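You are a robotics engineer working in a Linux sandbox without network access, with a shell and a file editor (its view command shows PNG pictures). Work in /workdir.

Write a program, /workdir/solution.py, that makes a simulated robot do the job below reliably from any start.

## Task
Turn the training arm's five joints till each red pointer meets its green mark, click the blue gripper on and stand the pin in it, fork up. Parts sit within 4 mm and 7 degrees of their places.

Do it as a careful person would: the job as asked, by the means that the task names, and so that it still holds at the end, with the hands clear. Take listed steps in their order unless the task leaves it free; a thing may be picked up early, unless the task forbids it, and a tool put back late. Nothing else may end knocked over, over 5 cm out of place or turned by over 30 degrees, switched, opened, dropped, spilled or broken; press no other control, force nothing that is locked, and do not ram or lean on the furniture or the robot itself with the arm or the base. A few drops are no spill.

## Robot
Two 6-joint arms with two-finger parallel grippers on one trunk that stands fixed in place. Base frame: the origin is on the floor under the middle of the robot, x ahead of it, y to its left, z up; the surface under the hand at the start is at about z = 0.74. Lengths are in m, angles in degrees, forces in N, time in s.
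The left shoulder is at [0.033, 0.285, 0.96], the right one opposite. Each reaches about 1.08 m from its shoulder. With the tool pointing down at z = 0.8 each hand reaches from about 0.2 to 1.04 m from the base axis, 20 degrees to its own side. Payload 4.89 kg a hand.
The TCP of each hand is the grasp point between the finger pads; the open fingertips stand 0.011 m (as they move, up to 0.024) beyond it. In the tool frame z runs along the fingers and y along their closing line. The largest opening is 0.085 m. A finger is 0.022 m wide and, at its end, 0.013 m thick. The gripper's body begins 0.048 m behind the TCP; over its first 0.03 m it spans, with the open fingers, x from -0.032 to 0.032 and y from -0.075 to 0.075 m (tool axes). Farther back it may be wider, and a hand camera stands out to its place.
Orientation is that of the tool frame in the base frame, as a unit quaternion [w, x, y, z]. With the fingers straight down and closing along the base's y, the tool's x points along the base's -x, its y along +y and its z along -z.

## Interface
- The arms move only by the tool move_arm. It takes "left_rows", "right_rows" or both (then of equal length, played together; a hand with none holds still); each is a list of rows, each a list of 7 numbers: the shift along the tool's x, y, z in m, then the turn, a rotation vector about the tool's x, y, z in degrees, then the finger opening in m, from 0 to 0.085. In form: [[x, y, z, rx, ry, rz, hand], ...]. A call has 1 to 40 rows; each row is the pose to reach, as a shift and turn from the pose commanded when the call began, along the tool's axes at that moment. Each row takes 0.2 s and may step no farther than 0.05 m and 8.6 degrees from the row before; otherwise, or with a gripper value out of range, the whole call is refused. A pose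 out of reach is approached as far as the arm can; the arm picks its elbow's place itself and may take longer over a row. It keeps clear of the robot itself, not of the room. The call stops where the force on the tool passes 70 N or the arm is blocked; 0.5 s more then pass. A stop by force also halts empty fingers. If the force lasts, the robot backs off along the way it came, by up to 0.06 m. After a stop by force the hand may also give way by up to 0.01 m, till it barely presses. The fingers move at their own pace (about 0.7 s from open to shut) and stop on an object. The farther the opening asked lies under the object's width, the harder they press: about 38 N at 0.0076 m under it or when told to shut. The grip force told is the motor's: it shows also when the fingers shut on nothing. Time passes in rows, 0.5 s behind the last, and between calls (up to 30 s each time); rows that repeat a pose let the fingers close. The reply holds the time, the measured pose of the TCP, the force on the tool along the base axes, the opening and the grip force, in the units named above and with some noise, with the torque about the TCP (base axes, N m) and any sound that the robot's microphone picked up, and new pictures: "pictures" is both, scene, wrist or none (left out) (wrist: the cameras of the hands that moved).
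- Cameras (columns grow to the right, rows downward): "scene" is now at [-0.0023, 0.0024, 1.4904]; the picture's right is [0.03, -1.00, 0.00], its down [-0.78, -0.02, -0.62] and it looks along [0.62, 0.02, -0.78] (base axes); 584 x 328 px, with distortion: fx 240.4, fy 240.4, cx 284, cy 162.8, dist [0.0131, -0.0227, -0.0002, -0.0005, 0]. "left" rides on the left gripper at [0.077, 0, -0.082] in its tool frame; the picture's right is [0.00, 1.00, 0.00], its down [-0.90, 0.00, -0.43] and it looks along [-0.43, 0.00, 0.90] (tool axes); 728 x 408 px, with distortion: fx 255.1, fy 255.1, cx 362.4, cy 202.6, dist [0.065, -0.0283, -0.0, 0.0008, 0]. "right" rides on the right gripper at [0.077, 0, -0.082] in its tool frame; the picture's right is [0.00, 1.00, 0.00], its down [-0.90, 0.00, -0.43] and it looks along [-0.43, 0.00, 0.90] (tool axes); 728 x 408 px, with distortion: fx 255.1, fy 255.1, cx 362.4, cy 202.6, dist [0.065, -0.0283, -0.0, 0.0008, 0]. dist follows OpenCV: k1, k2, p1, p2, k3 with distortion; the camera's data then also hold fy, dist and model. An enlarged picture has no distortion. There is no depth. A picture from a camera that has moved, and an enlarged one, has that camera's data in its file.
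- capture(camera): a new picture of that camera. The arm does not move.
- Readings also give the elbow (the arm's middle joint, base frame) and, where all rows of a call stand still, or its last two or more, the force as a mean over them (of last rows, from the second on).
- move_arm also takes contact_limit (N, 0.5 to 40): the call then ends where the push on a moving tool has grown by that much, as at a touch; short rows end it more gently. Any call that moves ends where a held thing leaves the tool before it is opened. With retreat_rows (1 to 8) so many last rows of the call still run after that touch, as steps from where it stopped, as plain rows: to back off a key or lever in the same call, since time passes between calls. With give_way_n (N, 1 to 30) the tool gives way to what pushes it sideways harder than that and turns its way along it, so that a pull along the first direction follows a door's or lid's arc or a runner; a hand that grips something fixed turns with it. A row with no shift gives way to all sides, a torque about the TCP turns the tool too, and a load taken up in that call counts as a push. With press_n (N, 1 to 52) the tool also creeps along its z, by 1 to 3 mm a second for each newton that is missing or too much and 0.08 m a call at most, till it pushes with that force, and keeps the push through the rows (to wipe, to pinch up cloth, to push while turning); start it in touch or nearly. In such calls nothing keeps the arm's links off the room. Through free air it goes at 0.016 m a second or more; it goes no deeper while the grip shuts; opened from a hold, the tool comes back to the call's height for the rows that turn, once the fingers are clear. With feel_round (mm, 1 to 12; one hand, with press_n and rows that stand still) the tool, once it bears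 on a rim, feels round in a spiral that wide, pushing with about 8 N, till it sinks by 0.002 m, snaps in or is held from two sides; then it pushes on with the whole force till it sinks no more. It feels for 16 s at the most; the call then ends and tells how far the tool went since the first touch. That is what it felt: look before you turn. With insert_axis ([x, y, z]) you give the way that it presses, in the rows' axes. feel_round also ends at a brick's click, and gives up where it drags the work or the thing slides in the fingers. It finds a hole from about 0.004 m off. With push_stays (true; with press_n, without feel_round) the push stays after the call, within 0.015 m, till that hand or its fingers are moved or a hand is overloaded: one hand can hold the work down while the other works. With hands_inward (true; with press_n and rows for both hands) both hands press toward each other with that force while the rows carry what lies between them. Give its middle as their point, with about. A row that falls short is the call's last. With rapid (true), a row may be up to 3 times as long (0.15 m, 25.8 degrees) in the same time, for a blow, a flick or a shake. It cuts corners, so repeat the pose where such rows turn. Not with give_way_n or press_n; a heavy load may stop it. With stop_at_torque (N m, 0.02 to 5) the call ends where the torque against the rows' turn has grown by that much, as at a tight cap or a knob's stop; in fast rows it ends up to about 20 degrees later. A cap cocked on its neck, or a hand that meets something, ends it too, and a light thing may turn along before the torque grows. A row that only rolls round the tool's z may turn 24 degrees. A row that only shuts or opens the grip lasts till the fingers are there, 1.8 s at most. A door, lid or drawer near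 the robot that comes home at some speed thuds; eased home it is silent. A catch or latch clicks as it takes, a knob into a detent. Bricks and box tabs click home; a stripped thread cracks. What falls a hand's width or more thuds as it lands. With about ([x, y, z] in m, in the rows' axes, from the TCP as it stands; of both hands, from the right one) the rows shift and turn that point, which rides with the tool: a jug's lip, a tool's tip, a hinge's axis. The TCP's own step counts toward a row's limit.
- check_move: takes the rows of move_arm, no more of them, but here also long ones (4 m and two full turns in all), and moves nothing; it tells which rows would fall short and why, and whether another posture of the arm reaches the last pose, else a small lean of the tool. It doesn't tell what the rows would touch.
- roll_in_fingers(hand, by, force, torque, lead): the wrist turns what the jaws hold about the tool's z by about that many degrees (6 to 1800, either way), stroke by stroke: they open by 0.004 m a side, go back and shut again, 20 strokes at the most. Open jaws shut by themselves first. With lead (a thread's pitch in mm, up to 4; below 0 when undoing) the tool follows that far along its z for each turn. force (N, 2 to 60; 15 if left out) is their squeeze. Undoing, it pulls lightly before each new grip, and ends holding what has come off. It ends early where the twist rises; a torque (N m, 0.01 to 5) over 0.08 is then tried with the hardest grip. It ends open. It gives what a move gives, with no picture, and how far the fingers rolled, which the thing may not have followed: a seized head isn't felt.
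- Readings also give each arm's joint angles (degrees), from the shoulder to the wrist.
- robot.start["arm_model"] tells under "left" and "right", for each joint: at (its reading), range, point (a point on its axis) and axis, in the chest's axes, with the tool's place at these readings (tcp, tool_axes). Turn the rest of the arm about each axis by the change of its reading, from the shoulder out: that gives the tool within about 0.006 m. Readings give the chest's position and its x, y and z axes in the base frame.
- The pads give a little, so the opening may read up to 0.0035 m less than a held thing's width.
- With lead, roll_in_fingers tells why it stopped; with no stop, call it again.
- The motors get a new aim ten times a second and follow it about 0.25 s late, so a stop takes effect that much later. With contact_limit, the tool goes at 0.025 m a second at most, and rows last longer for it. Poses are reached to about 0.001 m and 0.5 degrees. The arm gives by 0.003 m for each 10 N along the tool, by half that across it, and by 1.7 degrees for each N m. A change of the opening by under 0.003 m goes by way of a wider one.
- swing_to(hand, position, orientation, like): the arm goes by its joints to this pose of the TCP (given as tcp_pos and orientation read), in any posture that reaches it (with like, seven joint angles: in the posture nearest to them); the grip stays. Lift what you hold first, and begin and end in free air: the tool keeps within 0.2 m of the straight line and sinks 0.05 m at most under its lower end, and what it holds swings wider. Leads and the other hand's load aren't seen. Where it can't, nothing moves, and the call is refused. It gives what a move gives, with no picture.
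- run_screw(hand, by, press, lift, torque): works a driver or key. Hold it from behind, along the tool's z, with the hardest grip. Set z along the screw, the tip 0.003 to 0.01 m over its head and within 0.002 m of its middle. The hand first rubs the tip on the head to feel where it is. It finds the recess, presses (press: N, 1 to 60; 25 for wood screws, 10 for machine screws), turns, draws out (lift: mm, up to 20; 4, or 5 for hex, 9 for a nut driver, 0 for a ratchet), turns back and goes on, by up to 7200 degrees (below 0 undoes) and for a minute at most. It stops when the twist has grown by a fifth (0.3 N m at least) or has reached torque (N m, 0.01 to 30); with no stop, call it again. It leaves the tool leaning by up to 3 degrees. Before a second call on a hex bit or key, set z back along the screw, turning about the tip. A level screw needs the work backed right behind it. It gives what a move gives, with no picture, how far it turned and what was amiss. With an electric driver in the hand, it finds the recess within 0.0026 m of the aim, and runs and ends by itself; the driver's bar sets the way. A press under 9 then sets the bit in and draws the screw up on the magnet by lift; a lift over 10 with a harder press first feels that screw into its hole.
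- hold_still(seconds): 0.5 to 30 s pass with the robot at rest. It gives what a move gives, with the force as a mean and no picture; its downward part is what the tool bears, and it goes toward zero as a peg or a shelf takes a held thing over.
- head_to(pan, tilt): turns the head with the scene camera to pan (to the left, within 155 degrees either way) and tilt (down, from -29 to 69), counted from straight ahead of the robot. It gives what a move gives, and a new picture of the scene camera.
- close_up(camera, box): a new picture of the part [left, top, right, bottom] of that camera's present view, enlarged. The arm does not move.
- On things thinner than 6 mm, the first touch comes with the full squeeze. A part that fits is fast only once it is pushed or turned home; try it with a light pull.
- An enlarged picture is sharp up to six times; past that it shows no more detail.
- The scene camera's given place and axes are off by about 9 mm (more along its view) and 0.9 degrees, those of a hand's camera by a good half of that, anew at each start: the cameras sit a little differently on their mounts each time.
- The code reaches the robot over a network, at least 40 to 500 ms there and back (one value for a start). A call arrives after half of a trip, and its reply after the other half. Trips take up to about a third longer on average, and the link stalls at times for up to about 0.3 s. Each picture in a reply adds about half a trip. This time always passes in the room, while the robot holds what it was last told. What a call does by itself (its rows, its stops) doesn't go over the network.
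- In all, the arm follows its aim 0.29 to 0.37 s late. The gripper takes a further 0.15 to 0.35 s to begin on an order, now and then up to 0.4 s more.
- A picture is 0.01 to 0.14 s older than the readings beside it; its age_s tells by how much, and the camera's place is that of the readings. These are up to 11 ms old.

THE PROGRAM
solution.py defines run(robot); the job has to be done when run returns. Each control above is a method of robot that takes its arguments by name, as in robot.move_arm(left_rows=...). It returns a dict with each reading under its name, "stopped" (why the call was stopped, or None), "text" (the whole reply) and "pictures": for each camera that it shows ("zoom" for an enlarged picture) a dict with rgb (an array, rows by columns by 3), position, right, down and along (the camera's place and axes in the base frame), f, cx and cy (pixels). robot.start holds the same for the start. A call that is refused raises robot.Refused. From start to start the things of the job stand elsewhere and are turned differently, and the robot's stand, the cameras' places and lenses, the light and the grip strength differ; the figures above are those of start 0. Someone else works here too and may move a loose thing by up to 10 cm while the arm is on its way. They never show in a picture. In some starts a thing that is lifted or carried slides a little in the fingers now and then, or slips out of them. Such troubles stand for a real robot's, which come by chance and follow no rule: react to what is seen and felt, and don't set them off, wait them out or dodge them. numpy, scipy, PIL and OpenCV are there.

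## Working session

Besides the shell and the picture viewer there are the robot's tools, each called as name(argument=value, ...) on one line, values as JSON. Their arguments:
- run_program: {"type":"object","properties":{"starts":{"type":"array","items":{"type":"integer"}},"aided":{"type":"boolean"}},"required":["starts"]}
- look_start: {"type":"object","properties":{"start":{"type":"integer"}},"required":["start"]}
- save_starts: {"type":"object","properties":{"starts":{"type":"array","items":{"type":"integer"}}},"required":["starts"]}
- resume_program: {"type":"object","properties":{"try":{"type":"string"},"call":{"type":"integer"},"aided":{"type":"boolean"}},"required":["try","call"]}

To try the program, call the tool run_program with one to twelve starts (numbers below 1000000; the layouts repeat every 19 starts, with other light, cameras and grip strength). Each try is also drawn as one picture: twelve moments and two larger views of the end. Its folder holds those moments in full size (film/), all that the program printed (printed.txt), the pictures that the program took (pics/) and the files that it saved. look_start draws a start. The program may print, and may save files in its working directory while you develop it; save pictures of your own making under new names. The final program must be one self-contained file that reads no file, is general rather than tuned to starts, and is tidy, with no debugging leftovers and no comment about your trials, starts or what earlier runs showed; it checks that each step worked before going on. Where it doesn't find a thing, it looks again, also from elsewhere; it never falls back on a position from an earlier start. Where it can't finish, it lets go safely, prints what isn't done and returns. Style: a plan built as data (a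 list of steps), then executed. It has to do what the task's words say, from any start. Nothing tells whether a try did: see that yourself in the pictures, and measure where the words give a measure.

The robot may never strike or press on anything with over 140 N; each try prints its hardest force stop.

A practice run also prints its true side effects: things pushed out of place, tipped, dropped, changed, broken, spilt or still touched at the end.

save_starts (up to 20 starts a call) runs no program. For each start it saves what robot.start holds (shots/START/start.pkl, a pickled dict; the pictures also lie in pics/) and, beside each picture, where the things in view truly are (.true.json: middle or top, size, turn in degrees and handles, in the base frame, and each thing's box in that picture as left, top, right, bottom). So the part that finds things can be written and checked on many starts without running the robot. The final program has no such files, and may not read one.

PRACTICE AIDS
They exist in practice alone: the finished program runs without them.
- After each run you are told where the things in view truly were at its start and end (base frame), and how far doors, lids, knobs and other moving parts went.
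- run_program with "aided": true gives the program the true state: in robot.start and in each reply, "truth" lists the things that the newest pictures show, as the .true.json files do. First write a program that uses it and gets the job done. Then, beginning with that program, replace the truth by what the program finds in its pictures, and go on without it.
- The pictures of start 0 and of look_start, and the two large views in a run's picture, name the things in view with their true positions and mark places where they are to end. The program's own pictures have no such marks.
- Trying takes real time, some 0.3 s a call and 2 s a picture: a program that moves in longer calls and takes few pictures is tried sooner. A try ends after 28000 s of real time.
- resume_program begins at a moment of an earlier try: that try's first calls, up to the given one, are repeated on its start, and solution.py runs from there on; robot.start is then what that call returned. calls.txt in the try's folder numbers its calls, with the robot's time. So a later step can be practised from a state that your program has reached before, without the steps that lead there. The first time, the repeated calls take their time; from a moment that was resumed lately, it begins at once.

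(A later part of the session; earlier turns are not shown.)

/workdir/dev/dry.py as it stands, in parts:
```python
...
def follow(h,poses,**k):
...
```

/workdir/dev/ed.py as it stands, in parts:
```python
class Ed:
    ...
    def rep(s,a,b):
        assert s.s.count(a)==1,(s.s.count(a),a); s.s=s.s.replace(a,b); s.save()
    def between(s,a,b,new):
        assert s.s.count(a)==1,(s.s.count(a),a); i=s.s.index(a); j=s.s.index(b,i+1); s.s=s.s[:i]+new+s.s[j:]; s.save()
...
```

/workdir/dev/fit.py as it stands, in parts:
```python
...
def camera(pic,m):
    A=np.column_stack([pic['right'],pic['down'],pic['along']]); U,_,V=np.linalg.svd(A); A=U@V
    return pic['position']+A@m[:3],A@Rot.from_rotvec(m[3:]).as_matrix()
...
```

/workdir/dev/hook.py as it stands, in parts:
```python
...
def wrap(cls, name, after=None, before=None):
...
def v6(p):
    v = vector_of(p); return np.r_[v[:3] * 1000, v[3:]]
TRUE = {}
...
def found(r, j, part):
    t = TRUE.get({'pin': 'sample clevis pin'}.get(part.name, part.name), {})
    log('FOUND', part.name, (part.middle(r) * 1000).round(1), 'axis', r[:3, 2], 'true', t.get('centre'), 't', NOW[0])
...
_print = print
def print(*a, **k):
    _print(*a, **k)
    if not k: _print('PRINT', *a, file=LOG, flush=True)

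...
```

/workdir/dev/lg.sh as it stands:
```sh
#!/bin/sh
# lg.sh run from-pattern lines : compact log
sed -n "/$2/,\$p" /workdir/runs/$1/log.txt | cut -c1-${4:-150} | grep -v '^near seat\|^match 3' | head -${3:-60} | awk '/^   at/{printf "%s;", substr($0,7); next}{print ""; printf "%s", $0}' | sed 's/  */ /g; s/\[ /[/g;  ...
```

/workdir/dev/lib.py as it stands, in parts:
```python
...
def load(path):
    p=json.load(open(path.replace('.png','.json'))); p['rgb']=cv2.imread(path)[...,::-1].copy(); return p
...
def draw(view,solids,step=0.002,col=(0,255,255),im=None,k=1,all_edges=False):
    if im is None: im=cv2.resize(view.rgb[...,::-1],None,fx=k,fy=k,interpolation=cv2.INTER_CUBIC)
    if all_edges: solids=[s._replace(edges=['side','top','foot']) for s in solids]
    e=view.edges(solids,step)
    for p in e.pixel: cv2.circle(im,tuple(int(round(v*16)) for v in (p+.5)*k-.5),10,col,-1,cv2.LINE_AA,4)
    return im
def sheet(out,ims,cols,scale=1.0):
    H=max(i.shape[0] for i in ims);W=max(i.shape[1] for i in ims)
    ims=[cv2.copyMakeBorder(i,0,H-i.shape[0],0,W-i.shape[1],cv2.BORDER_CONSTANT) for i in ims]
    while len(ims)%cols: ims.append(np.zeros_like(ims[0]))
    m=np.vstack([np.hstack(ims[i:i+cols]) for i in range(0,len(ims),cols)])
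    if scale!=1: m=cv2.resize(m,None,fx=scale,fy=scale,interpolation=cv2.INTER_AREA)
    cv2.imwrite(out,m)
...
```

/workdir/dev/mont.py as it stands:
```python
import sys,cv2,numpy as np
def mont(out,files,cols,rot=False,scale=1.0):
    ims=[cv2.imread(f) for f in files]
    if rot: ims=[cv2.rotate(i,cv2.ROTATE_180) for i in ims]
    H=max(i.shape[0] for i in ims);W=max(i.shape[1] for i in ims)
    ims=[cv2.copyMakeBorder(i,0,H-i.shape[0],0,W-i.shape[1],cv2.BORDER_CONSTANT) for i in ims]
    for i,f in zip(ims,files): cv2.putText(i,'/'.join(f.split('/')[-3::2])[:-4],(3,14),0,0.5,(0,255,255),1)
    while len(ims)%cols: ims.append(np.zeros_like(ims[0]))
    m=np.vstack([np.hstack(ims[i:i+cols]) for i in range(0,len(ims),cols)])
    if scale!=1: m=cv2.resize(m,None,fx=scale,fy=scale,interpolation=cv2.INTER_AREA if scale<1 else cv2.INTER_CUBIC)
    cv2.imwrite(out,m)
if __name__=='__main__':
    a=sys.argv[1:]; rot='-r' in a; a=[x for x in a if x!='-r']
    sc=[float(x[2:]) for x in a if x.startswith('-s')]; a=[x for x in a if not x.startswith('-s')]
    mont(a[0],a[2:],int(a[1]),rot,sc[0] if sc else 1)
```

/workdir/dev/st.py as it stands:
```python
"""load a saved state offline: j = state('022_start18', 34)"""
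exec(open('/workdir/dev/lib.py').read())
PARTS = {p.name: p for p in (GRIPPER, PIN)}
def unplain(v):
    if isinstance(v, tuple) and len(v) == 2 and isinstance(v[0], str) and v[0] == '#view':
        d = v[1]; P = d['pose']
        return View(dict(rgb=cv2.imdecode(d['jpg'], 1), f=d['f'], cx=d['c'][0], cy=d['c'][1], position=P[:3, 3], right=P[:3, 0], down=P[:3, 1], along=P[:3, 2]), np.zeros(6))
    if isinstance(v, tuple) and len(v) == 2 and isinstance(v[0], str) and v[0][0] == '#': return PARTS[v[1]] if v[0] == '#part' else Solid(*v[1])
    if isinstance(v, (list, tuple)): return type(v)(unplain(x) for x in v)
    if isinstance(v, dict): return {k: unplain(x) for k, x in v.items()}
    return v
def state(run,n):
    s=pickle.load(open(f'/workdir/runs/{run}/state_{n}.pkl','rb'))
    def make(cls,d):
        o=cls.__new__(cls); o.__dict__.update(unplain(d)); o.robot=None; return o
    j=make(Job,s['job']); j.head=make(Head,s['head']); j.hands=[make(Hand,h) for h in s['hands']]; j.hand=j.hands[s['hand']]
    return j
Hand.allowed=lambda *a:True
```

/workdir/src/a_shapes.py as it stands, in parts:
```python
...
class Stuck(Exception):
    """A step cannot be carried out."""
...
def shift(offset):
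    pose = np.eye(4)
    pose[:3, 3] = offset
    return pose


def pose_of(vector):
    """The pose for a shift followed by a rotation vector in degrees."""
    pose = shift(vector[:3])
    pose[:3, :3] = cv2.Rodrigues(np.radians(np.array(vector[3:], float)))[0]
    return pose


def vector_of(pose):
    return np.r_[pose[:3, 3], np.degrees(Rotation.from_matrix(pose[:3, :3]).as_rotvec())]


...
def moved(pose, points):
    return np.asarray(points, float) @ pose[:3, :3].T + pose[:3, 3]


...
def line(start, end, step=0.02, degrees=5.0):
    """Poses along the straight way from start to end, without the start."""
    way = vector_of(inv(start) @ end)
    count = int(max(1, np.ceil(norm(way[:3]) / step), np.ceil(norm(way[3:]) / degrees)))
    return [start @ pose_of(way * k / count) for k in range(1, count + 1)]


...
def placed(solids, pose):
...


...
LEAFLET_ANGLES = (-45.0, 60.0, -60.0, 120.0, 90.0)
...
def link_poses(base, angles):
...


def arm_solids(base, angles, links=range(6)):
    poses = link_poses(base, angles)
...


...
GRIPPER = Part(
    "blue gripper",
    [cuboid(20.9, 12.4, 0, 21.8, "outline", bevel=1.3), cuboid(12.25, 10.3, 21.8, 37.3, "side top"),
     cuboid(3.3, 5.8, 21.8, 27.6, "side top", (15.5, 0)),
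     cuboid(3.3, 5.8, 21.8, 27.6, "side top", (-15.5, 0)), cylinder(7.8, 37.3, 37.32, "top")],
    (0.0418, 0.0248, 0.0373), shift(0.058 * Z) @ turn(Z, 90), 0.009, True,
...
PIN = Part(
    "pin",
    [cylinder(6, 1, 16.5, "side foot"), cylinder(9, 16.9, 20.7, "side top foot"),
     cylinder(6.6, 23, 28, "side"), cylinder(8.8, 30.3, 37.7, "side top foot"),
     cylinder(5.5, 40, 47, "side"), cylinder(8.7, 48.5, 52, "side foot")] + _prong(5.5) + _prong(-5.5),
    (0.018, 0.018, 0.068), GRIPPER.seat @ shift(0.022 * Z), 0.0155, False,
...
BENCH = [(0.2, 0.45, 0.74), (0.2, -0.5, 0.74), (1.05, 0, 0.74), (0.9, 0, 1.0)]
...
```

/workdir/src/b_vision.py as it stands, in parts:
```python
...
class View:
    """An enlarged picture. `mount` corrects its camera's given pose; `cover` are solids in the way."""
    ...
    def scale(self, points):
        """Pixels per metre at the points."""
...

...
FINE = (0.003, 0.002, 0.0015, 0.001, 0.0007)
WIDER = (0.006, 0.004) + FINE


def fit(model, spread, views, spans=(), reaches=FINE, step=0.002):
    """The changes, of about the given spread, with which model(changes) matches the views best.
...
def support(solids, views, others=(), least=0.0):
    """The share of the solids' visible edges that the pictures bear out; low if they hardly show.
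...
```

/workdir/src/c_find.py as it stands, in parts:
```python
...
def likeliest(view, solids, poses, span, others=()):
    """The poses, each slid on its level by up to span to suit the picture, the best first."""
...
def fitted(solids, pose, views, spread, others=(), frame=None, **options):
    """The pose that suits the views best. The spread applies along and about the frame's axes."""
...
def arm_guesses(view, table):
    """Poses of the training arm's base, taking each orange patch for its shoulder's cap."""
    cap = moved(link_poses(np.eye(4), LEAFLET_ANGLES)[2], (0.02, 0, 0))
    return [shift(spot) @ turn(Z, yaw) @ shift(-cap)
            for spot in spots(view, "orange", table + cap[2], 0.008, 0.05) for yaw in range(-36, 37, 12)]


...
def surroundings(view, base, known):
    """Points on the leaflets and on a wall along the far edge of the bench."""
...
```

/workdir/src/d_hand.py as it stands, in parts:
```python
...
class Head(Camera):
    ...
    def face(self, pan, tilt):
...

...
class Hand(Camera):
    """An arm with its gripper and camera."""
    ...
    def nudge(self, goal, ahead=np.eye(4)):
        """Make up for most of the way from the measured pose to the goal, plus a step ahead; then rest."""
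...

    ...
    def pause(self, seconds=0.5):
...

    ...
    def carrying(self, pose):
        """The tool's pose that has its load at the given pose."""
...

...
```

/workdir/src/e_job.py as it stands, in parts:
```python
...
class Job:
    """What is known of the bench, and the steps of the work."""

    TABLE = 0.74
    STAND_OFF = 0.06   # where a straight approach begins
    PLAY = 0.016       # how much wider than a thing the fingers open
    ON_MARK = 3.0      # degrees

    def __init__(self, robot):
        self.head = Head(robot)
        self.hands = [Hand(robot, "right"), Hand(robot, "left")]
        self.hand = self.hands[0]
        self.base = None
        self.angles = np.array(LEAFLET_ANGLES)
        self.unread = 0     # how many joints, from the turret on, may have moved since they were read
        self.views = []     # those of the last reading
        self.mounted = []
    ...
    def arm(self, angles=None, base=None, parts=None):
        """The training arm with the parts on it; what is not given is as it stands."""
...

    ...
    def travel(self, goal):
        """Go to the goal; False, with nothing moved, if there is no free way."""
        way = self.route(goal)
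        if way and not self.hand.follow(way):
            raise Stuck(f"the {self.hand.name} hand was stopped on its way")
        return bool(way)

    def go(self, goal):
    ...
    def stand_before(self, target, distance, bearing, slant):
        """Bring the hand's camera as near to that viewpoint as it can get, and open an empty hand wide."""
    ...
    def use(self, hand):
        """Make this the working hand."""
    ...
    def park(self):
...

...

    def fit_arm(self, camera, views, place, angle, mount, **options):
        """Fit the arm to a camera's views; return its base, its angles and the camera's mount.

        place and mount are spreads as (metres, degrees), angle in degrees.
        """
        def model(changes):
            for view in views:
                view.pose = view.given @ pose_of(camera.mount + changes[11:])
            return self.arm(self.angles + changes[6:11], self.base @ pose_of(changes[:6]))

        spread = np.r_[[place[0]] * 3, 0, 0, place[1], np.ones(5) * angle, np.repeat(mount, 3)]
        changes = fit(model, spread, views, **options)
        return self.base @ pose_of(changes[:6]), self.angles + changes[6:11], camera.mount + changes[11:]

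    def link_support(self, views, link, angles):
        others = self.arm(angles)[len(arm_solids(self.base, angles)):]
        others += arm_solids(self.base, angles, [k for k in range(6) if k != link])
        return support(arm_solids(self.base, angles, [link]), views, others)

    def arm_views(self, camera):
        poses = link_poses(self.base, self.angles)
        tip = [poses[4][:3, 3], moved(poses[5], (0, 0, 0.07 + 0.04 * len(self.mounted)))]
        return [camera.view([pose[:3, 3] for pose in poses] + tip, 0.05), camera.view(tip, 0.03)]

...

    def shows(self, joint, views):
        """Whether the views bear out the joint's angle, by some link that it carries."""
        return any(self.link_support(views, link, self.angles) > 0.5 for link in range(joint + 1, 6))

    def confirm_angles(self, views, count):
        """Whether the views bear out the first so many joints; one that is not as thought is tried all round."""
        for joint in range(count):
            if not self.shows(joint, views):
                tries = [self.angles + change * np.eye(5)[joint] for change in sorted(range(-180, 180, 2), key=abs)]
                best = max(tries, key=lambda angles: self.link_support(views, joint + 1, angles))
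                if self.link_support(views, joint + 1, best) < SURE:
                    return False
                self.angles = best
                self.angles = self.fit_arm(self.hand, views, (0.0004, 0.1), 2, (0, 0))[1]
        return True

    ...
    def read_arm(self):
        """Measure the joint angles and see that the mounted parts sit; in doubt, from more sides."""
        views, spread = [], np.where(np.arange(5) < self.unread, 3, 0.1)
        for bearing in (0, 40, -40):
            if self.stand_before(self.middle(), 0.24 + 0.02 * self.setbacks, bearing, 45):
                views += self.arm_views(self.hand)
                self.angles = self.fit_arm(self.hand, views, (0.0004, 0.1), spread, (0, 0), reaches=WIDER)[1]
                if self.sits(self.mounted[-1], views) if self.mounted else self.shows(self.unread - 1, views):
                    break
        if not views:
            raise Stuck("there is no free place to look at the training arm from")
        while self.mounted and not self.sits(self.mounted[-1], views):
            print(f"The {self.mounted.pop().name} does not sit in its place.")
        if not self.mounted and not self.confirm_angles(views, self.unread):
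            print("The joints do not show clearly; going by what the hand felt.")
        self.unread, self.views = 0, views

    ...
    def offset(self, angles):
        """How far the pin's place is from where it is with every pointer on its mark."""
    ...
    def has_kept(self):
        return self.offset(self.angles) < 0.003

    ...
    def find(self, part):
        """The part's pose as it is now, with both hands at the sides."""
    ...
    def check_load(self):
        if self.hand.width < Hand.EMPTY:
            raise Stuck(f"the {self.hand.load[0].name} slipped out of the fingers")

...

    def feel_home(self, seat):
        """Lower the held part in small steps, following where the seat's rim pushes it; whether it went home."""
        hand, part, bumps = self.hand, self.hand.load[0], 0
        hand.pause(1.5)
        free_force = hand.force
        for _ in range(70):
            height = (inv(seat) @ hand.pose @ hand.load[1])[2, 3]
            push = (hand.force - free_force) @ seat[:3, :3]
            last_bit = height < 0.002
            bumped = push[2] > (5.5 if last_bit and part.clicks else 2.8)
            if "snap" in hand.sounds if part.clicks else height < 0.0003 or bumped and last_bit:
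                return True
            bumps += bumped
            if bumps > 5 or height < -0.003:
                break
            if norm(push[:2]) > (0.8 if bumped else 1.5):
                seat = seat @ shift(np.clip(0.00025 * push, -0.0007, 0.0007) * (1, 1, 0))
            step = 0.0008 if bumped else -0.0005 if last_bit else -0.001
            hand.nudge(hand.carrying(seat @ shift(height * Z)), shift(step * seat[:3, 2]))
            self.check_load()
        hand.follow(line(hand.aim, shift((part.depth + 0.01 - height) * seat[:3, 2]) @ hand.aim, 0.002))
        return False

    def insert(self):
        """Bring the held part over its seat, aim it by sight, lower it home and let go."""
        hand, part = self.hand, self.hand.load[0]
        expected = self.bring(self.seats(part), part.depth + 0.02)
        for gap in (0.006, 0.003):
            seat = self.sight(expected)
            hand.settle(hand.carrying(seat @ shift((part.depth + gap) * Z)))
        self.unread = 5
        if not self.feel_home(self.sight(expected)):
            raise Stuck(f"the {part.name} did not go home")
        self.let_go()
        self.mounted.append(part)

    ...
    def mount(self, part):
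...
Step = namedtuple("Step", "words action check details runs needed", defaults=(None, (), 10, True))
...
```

```bash
cd /workdir && python3 dev/mont.py /tmp/a.png 3 $(ls runs/027_start46/pics/*.png | sed -n '4,18p' | grep -v scene | head -12); ls runs/027_start46/pics/*.png | sed -n '4,24p' | xargs -n1 basename | paste -sd' '
```

```text
004_scene.png 005_zoom.png 006_zoom.png 007_zoom.png 008_zoom.png 010_zoom.png 011_zoom.png 012_zoom.png 014_scene.png 015_zoom.png 016_zoom.png 017_zoom.png 018_zoom.png 019_zoom.png 021_zoom.png 022_zoom.png 024_scene.png 025_zoom.png 026_zoom.png 027_zoom.png 028_zoom.png
```

View /tmp/a.png

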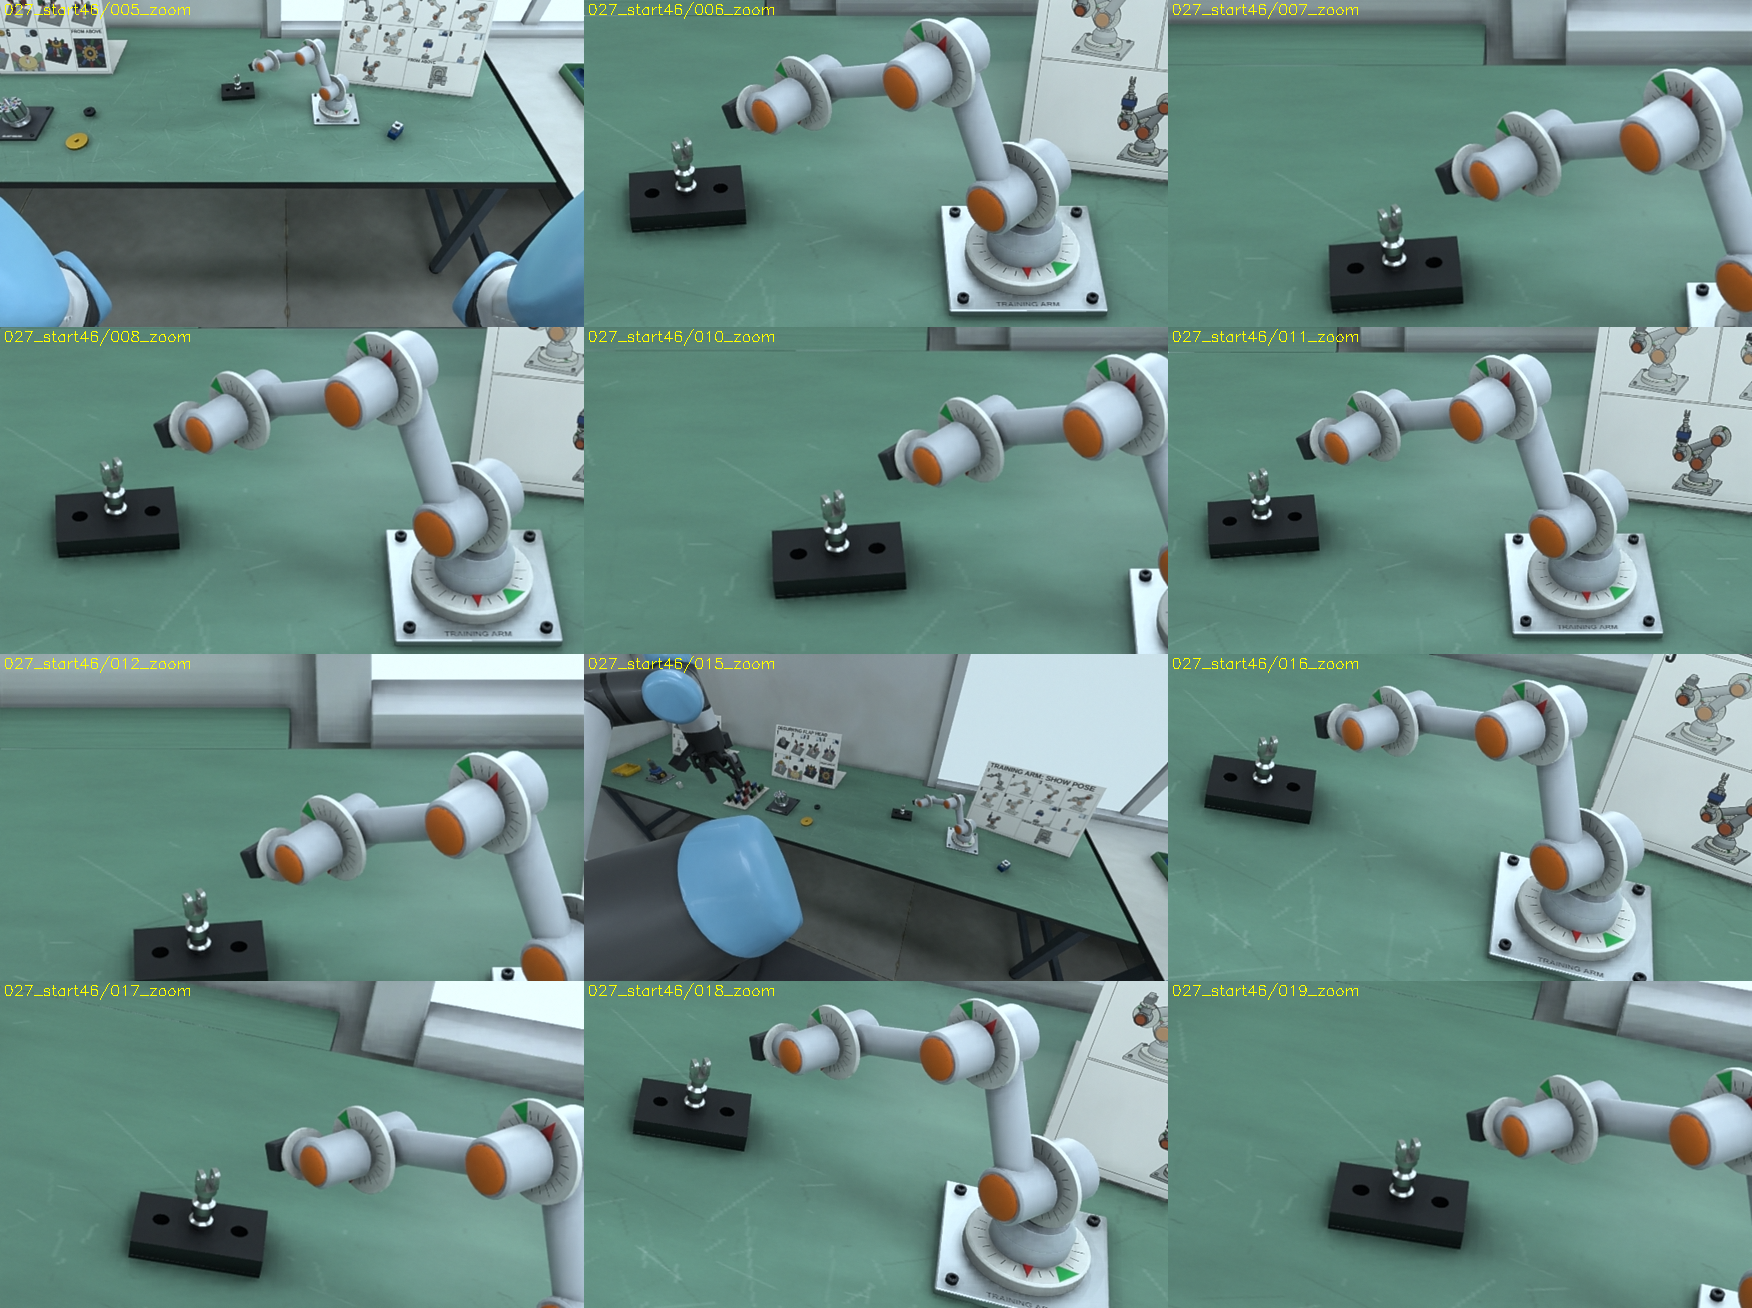

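```bash
cd /workdir && export OMP_NUM_THREADS=1 && grep -m1 calibrated runs/027_start46/log.txt; cat > dev/t7.py <<'EOF'
exec(open('/workdir/dev/lib.py').read())
d='runs/027_start46/pics/'
wide=View(load(d+'005_zoom.png'),np.zeros(6))
solids=arm_solids(np.eye(4),LEAFLET_ANGLES)
G=likeliest(wide,solids,arm_guesses(wide,0.74),0.025)[:3]
ims=[]
for g,f in zip(G,('006','008','011')):
    v=View(load(d+f+'_zoom.png'),np.zeros(6))
    b=fitted(solids,g,[v],(0.01,0.01,0.004,0,0,6),spans=(0.015,))
    print(vector_of(g),vector_of(b),support(placed(solids,b),[v]), v.scale(b[:3,3]))
    ims.append(draw(v,placed(solids,b)))
    for kw in (dict(spread=(0.02,0.02,0.02,0,0,6),spans=(0.015,),reaches=WIDER),dict(spread=(0.02,0.02,0.02,1,1,6),spans=(0.015,),reaches=(0.01,)+WIDER),dict(spread=(0.02,0.02,0.02,1,1,6),spans=(0.015,0.015),reaches=(0.01,)+WIDER)):
        b=fitted(solids,g,[v],**kw)
        print('    ',vector_of(b),support(placed(solids,b),[v]))
    ims.append(draw(v,placed(solids,b)))
sheet('/tmp/a.png',ims,2)
EOF
timeout 300 python3 dev/t7.py
```

```text
calibrated right [ 805.07 -160.34  738.58    0.      0.      0.03] [-45.04  59.96 -59.92 119.88  89.92] [-2.43 -1.46 -0.55  0.64 -0.32  0.07]
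[ 0.774 -0.16   0.74   0.     0.     0.   ] [ 0.78  -0.158  0.739  0.     0.     0.311] 0.31815137307434693 1212.4751142583393
     [ 0.804 -0.166  0.714  0.     0.    -0.226] 0.7690763052208835
     [ 0.805 -0.166  0.713  0.086  0.586 -0.076] 0.8114973262032086
     [ 0.805 -0.166  0.713  0.086  0.586 -0.076] 0.8114973262032086
[ 0.778 -0.15   0.74   0.     0.    12.   ] [ 0.774 -0.151  0.744  0.     0.    12.637] 0.16817864619678996 1294.004987573174
     [ 0.772 -0.151  0.746  0.     0.    12.728] 0.17902097902097902
     [ 0.77  -0.151  0.747  0.188 -0.191 12.985] 0.1867595818815331
     [ 0.779 -0.154  0.739 -0.118  1.499 12.671] 0.1733149931224209
[  0.764  -0.162   0.74    0.      0.    -12.   ] [  0.766  -0.16    0.742   0.      0.    -11.047] 0.16071428571428573 1165.854490308415
     [ 0.769 -0.161  0.741  0.     0.    -8.748] 0.2157394843962008
     [ 0.786 -0.163  0.729  0.788 -2.416 -6.397] 0.24077800134138164
     [ 0.809 -0.166  0.711  0.613 -1.813 -5.024] 0.32169241101410345
```

View /tmp/a.png

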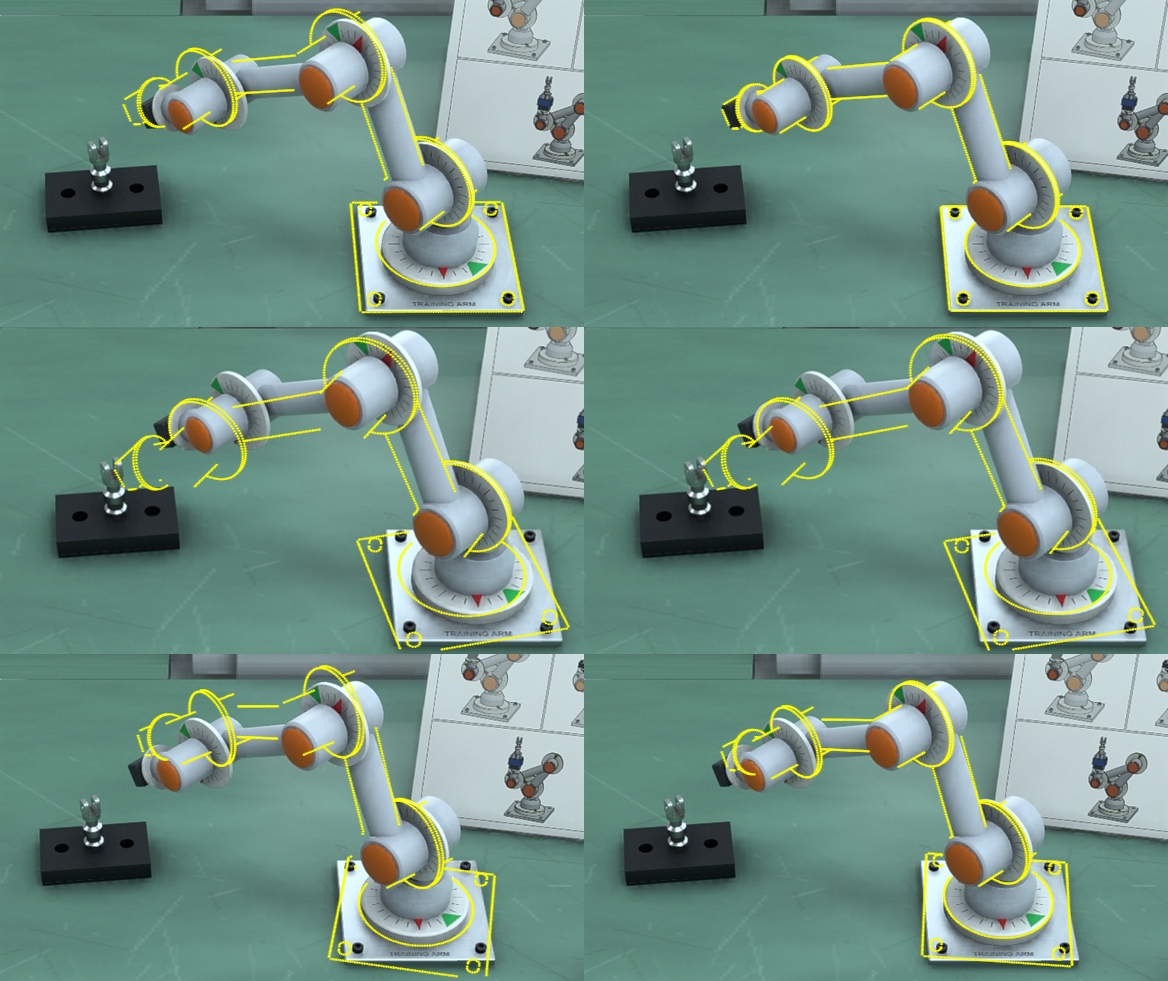

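```bash
cd /workdir && sh dev/lg.sh 027_start41 'stand the pin' 60 | cut -c1-1500 | tail -22;  sh dev/lg.sh 027_start45 'stand the pin' 50 | cut -c1-1500 | sed -n '5,16p'; sh dev/lg.sh 027_start47 'click the' 40 | cut -c1-1300 | sed -n '5,16p'
```

```text
FOUND pin [499.7 70.5 776.6] axis [0. 0. 1.] true None t 634.0
calibrated left [555.41 -109.69 739.62 0. 0. -0.01] [-0.63 -0.14 0.38 -0.7 0.18] [-1.5 -3.95 -6.27 0.44 0.07 0.09]
match 12 1 [499.98 70.15 742.6 0. 0. 103.87] 0.88 42
match 12 15 [499.98 70.15 742.6 0. 0. 103.88] 0.89 43
again [500. 70.1 776.6] axis [0. 0. 1.]
grip left tilt 0 w 0.018 0.0176 F [1.1 1.1 0.6] [25. 27. 113. 140. 90. 39.]
sight held [0.18 -0.07 0.02 0. -0.19 2.62] support 0.85 w 0.0176 44
 seat [-0.16 0.07 0.01][0.3 0.1 21.] F [0.6 0.1 0.4];
sight held [0.08 -0.09 0.07 0.01 -0.15 -1.82] support 0.85 w 0.0176 45
 seat [-0.19 -0.02 0.01][-0.2 0. 18.5] F [-0.4 0.2 -1.5];
sight held [0.13 0.16 0.04 0.01 -0.04 -0.22] support 0.85 w 0.0176 46
 seat [-0.17 0.05 -0.][-0.1 0.1 17.4] F [0. 0.5 -1.2];[-0.1 0.1 17.5] F [0.2 -0.1 -0.9];[0.3 0.2 16.1] F [0.2 0.6 -0.4];[0.7 1.4 14.8] F [-0.2 0.1 -0.4];[0.6 2. 13.9] F [1. 0.2 -0.1];[0.4 1.2 13.1] F [0.6 0.8 2.1];[0.3 1.1 12.7] F [2.3 -0.2 3.8];[0.6 2.1 13.1] F [4.4 0. 2.];[0.7 2.1 13.1] F [3.6 0.6 1.9];[1.3 1.7 12.4] F [1.7 -0.9 2.5];[1.4 1.7 12.2] F [4.2 -0.3 2.5];[1.3 1.2 11.9] F [1.4 0. 4.4];[1.3 0.9 11.4] F [1.2 -0.1 1.2];[1.1 0.1 9.6] F [0.9 -1. -0.4];[1. 0.3 9.2] F [2.4 0.9 0.2];[1. 0.6 8.6] F [2.2 0.4 0.8];[1.1 0.4 8.] F [3.2 -0.4 0.2];[1.2 0.5 7.3] F [3.1 -0.7 1.3];[0.9 0.4 5.7] F [4. 0.3 0.6];[1.7 0.6 5.2] F [4.2 -1.1 0.6];[1.9 0.4 3.] F [1.5 -0.1 -0.5];[2.1 0.4 2.8] F [-0.3 -0.1 -0.3];[0.8 0.5 1.6] F [1.8 2.6 -0.2];[1.4 0.5 1.2] F [0.6 -0.9 0.];[1.6 0.4 0.2] F [0.9 -1.3 -0.1];
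== 26 read the joints t 776.7 cpu 91 call 428
angles [0.33 0.17 1.15 0.64 -0.26] offset 3.1 support [0.9 0.87 0.7 0.84 0.65 0.72] 1 47 48
== 27 bring back joints that gave way t 783.4 cpu 94 call 434
grip right tilt 49 w 0.024 0.0236 F [3.8 0.5 0.2] [25. 39. 73. 64. 96. -51.]
 felt [0.18 -0.07 0.68 0.64 -0.26] F [4.4 -2.2 -3.3]
 felt [0.2 -0.1 0.17 0.64 -0.26] F [4.4 -1.5 -3.6]
== 28 read the joints t 831.3 cpu 97 call 456
angles [0.53 0.24 0.33 0.61 -0.26] offset 1.4 support [0.88 0.72 0.68 0.81 0.86 0.81] 1 49 50
== 29 take the hands clear t 840.7 cpu 102 call 462
PRINT Done: the pointers are on their marks, the gripper is on and the pin stands in it.
match 12 1 [350.05 236.03 742.61 0. 0. 86.95] 0.86 25
match 12 15 [350.04 236.01 742.61 0. 0. 83.94] 0.87 26
again [350. 236. 776.6] axis [0. 0. 1.]
grip right tilt 0 w 0.018 0.0177 F [-0.6 -1.4 0.5] [56. 43. 83. 126. 90. 62.]
sight held [0.25 -1.1 0.23 -0. 0.04 2.74] support 0.78 w 0.0177 27
 seat [-0.17 0.71 -0.01][0.1 0.3 21.3] F [0. 1. -0.6];
sight held [-0. 0.13 -0.01 0.01 0.04 -0.23] support 0.79 w 0.0177 28
 seat [-0.5 0.68 -0.03][0. 0.1 18.7] F [0.4 -0.1 -1.7];
sight held [-0.11 -0.13 0.07 0.01 -0.03 -0.62] support 0.78 w 0.0177 29
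 seat [-0.49 0.53 -0.03][0.2 -0.1 17.8] F [0.6 -0.5 -0.6];[0. 0. 16.6] F [0.8 -0.3 -0.2];[0.3 0.3 16.3] F [0.6 -0.4 -0.9];[-0.5 -0.3 15.3] F [-1.1 0. -1.];[0.3 0.4 13.9] F [-0.1 0.3 -1.4];[0.1 -0.6 13.5] F [-0.4 -0.5 -0.2];[0.3 0.3 12.3] F [-0.8 0. -0.9];[0.3 0.2 11.9] F [2.4 -0.3 1.2];[-0.1 0.1 11.8] F [0.7 0.7 -0.5];[0.1 -0.4 11.3] F [2.2 0.4 2.];[1.3 -0.7 11.5] F [0.8 -0.4 0.4];[1.4 -0.7 11.5] F [0.7 0.9 -0.5];[2. -1. 11.] F [1. -0.1 3.2];[1.4 -0.8 10.5] F [-0.1 0. -0.5];[1.6 -0.9 9.5] F [-1.2 -1.1 -1.5];[1.4 -1.1 8.6] F [0.3 1.5 -0.8];[2.2 -1.6 7.9] F [-0.8 0.1 0.];[2.7 -1.6 6.6] F [0. -1.5 0.];[3. -1.7 5.4] F [0.8 -0.6 0.];[2.9 -1.7 4.3] F [-0.2 0.8 -1.2];[2.1 -1. 3.6] F [2.7 0.9 -0.7];[2.9 -1.1 3.] F [1.8 -0.7 0.2];[3.6 -1.8 1.4] F [0.3 -0.7 -0.9];[3.5 -1.8 1.2] F [0.2 -0.9 -0.9];[3.5 -1.8 1.2] F [-0.4 0. -0.5];[3.4 -2.2 0.1] F [-1.6 -0.3 -0.6];
== 20 read the joints t 539.1 cpu 52 call 329
angles [-0.07 0.1 0.2 1.2 0.31] offset 3.1 support [0.52 0.72 0.49 0.61 0.61 0.79] 1 30 31
match 5 1 [540.61 -196.9 738.71 0. 0. 86.55] 0.94 18
match 5 15 [540.61 -196.9 738.71 0. 0. 86.55] 0.94 19
again [540.6 -196.9 757.4] axis [0. 0. 1.]
grip right tilt 0 w 0.042 0.0421 F [-0.2 0.6 -0.6] [10. 28. 119. 147. 90. 14.]
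sight held [0.46 -0.82 0.25 0. -0.03 -0.02] support 0.86 w 0.0421 20
 seat [-0.15 0.34 -0.][0. -0.1 14.8] F [-0.9 -0.4 0.3];
sight held [0.18 -0.04 0.02 0. -0.02 0.] support 0.85 w 0.0421 21
 seat [-0.22 0.33 -0.01][-0.7 0.8 12.1] F [-0.9 0.8 -1.6];
sight held [-0.26 -0.33 0.24 0. 0.02 0.01] support 0.87 w 0.0421 22
 seat [-0.22 0.03 -0.01][0.7 -0.6 12.] F [-1. -0.8 -0.7];[-0.1 -0.4 10.8] F [-0.1 -0.5 -0.9];[-0.7 -0.7 9.5] F [0.5 0.8 -0.1];[-0.7 0.2 9.] F [-1.2 -1. -1.5];[-0.8 0.2 8.1] F [-0.2 0.1 -0.6];[-1.6 0. 7.5] F [0.1 0.6 -0.1];[-1.6 0. 7.2] F [-0.2 1.3 1.4];[-1. -0. 6.7] F [2.1 0.1 2.6];[-1.7 -0.1 6.4] F [0.3 2.3 1.7];[-1.7 -0.2 6.] F [0.6 1. 1.9];[-1.6 -0.2 4.1] F [2.5 -0.4 -0.2];[-2.1 -0.1 2.9] F [0.2 2.6 -0.7];[-2.5 -0.8 1.7] F [-0.7 -0.4 -1.5];[-1.5 -0.7 0.7] F [0.4 0.4 -0.7];[-1.6 -0.7 0.7] F [0.2 -0.3 -0.6];[-2.2 -1. 0.5] F [-2.1 0.9 -0.3];[-2. -1. 0.1] F [-3.1 -0.1 1.2];[-2.5 -1. -0.] F [-0.5 2.8 2.4];
 heard ['heard: snap'][-2.2 -0.3 -1.] F [-1.4 1.8 1.] snap;
== 20 read the joints t 462.1 cpu 40 call 274
```

```bash
cd /workdir && export OMP_NUM_THREADS=1 && ls runs/027_start44 | grep -v '^ov_\|^state_\|^held_'; python3 - <<'EOF'
exec(open('/workdir/dev/st.py').read())
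j=state('027_start44',20)
for s,t,m in ((38,(-.1,-.2,.3,.2,0),0.6),(40,(.2,0,.3,0,0),.7),(41,(.3,.1,.8,.1,-.5),1.4),(44,(1.1,-.2,.9,-.1,0),2.9),(45,(-.1,-.1,.5,.1,.3),.8),(46,(-.3,0,.8,.3,0),2.6),(47,(.6,-.2,.7,-.4,-.1),2.6),(52,(-.3,0,.7,-.2,.3),.8)):
    print(s,'true %.1f'%(j.offset(np.array(t))*1000),'measured',m)
print([round(j.offset(a)*1000,2) for a in np.eye(5)])
EOF
```

```text
calls.txt
film
film.png
log.txt
pics
printed.txt
solution.py
38 true 0.5 measured 0.6
40 true 0.6 measured 0.7
41 true 1.7 measured 1.4
44 true 3.1 measured 2.9
45 true 1.0 measured 0.8
46 true 2.5 measured 2.6
47 true 2.3 measured 2.6
52 true 1.6 measured 0.8
[np.float64(2.23), np.float64(2.88), np.float64(2.05), np.float64(2.01), np.float64(0.0)]
```

```bash
cd /workdir && export OMP_NUM_THREADS=1 && cp -r src dev/src_027 && python3 - <<'EOF'
exec(open('/workdir/dev/ed.py').read())
e=Ed('src/e_job.py')
e.between('    def fit_arm(self','    def link_support','''    def fit_arm(self, camera, views, place=(0, 0, 0), angle=0, mount=(0, 0), **options):
        """Fit the arm to a camera's views; return its base, its angles and the camera's mount.

        The spreads are: place as (metres across, metres up, degrees), angle in degrees, mount as (metres, degrees).
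        """
        def model(changes):
            for view in views:
                view.pose = view.given @ pose_of(camera.mount + changes[11:])
            return self.arm(self.angles + changes[6:11], self.base @ pose_of(changes[:6]))

        spread = np.r_[place[0], place[0], place[1], 0, 0, place[2], np.ones(5) * angle, np.repeat(mount, 3)]
        changes = fit(model, spread, views, **options)
        return self.base @ pose_of(changes[:6]), self.angles + changes[6:11], camera.mount + changes[11:]

''')
e.between('    def arm_views(self','    def shows(self','''    def tip(self):
        poses = link_poses(self.base, self.angles)
        return [poses[4][:3, 3], moved(poses[5], (0, 0, 0.07 + 0.04 * len(self.mounted)))]

    def middle(self):
        return np.mean([pose[:3, 3] for pose in link_poses(self.base, self.angles)], axis=0)

    def arm_view(self, camera):
        return camera.view([pose[:3, 3] for pose in link_poses(self.base, self.angles)] + self.tip(), 0.05)

    def close_views(self):
        """The whole arm and its tip, as the working hand sees them."""
        return [self.arm_view(self.hand), self.hand.view(self.tip(), 0.03)]

    def note_surroundings(self):
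        self.walls = surroundings(self.head.view(BENCH, 0), self.base, self.arm())

    def find_arm(self):
        head = self.head
        head.face(*[(0, 50), (20, 42), (-20, 42), (0, 62)][self.setbacks % 4])
        wide = head.view(BENCH, 0)
        for guess in likeliest(wide, arm_solids(np.eye(4), self.angles), arm_guesses(wide, self.TABLE), 0.025)[:4]:
            self.base = guess
            view = self.arm_view(head)
            self.base, _, mount = self.fit_arm(head, [view], (0.03, 0, 6), mount=(0.007, 0.7),
                                               spans=(0.015,), reaches=WIDEST)
            if support(self.arm(), [view]) > 0.4:
                head.mount = mount
                self.note_surroundings()
                return
        raise Stuck("the training arm is not to be seen")

    def calibrate(self):
        """Find the working hand's camera mount, and the arm, from views all round."""
        hand, views = self.hand, []
        for bearing, slant in ((0, 40), (55, 45), (20, 8), (-55, 45)):
            if self.stand_before(self.middle(), 0.27, bearing, slant):
                views += self.close_views()
                if len(views) == 2:
                    self.base = self.fit_arm(hand, views[:1], (0.015, 0.015, 2), spans=(0.04, 0.012))[0]
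        if len(views) < 6:
            raise Stuck(f"the {hand.name} hand cannot get round the training arm")
        self.base, _, hand.mount = self.fit_arm(hand, views[::2], (0.01, 0.01, 2), 0, (0.005, 0.5), spans=(0.02, 0.008))
        self.base, self.angles, hand.mount = self.fit_arm(hand, views, (0.005, 0.005, 1), 2, (0.003, 0.5))
        if not self.confirm_angles(views, 5):
            raise Stuck("the joints do not show clearly")
        hand.base = self.base

    def measure_arm(self):
        """Calibrate the first hand on the arm, and the head on what that hand found."""
        head = self.head
        self.use(self.hands[0])
        self.park()
        head.mount = self.fit_arm(head, [self.arm_view(head)], mount=(0.006, 0.6), spans=(0.04, 0.012), reaches=WIDEST)[2]
        self.note_surroundings()

''')
e.rep('self.fit_arm(self.hand, views, (0.0004, 0.1), 2, (0, 0))[1]','self.fit_arm(self.hand, views, self.STAYS, 2)[1]')
e.rep('self.fit_arm(self.hand, views, (0.0004, 0.1), spread, (0, 0), reaches=WIDER)[1]','self.fit_arm(self.hand, views, self.STAYS, spread, reaches=WIDER)[1]')
e.rep('views += self.arm_views(self.hand)','views += self.close_views()')
e.rep('''    ON_MARK = 3.0      # degrees
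''','''    ON_MARK = 3.0      # degrees
    STAYS = (0.0004, 0.0004, 0.1)   # how well the base plate's place repeats from one view to the next
''')
e.rep('return self.offset(self.angles) < 0.003','return self.offset(self.angles) < 0.0025')
e.rep('''        if way and not self.hand.follow(way):
            raise Stuck''','''        if way and not self.hand.follow(way):
            self.hand.pause()
            self.check_load()
            raise Stuck''')
e.rep('''        if self.hand.width < Hand.EMPTY:
            raise Stuck(f"the {self.hand.load[0].name} slipped''','''        if self.hand.load and self.hand.width < Hand.EMPTY:
            raise Stuck(f"the {self.hand.load[0].name} slipped''')
e.between('    def feel_home(self','    def insert(self','''    def feel_home(self, seat):
        """Lower the held part in small steps, yielding where the seat's rim pushes it; whether it went home."""
        hand, part, bumps, aside = self.hand, self.hand.load[0], 0, np.zeros(2)
        hand.pause(1.5)
        free_force = hand.force
        for _ in range(70):
            height = (inv(seat) @ hand.pose @ hand.load[1])[2, 3]
            push = (hand.force - free_force) @ seat[:3, :3]
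            last_bit = height < 0.002
            bumped = push[2] > (5.5 if last_bit and part.clicks else 2.8)
            if "snap" in hand.sounds if part.clicks else height < 0.0003 or bumped and last_bit:
                return True
            bumps += bumped
            if bumps > 5 or height < -0.003:
                break
            if norm(push[:2]) > (0.8 if bumped else 1.7):
                aside += np.clip(0.00025 * push[:2], -0.0007, 0.0007)
            elif not bumped:
                aside *= 0.8
            step = 0.0008 if bumped else -0.0005 if last_bit else -0.001
            hand.nudge(hand.carrying(seat @ shift((*aside, height))), shift(step * seat[:3, 2]))
            self.check_load()
        hand.follow(line(hand.aim, shift((part.depth + 0.01 - height) * seat[:3, 2]) @ hand.aim, 0.002))
        return False

''')
e=Ed('src/b_vision.py')
e.rep('''WIDER = (0.006, 0.004) + FINE
''','''WIDER = (0.006, 0.004) + FINE
WIDEST = (0.01,) + WIDER
''')
e=Ed('src/c_find.py')
e.rep('for yaw in range(-36, 37, 12)]','for yaw in range(-36, 37, 6)]')
EOF
grep -n 'arm_views' src/*.py dev/hook.py dev/dry.py dev/drydrop.py
cat > dev/early.py <<'EOF'

def both(j):
    for part in (GRIPPER, PIN): j.find(part)
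    t = TRUE.get('training arm turret', {}).get('centre')
    _print('base', v6(j.base).round(1), 'head', (j.head.mount * [1000, 1000, 1000, 1, 1, 1]).round(1), 'arm supp %.2f' % support(j.arm(), [j.arm_view(j.head)]))
Job.both = both
wrap(Job, 'find_arm', lambda r, j: _print('first', v6(j.base).round(0), end=' '))
wrap(Job, 'find', lambda r, j, part: _print(part.name, 'err', ((part.middle(r) - TRUE[{'pin': 'sample clevis pin'}.get(part.name, part.name)]['centre']) * 1000).round(0), end=' '))
PLAN = PLAN[:3] + [Step('both', lambda j: j.both())]
EOF
./build.sh dev/hook.py dev/early.py
```

```text
1872 solution.py
```

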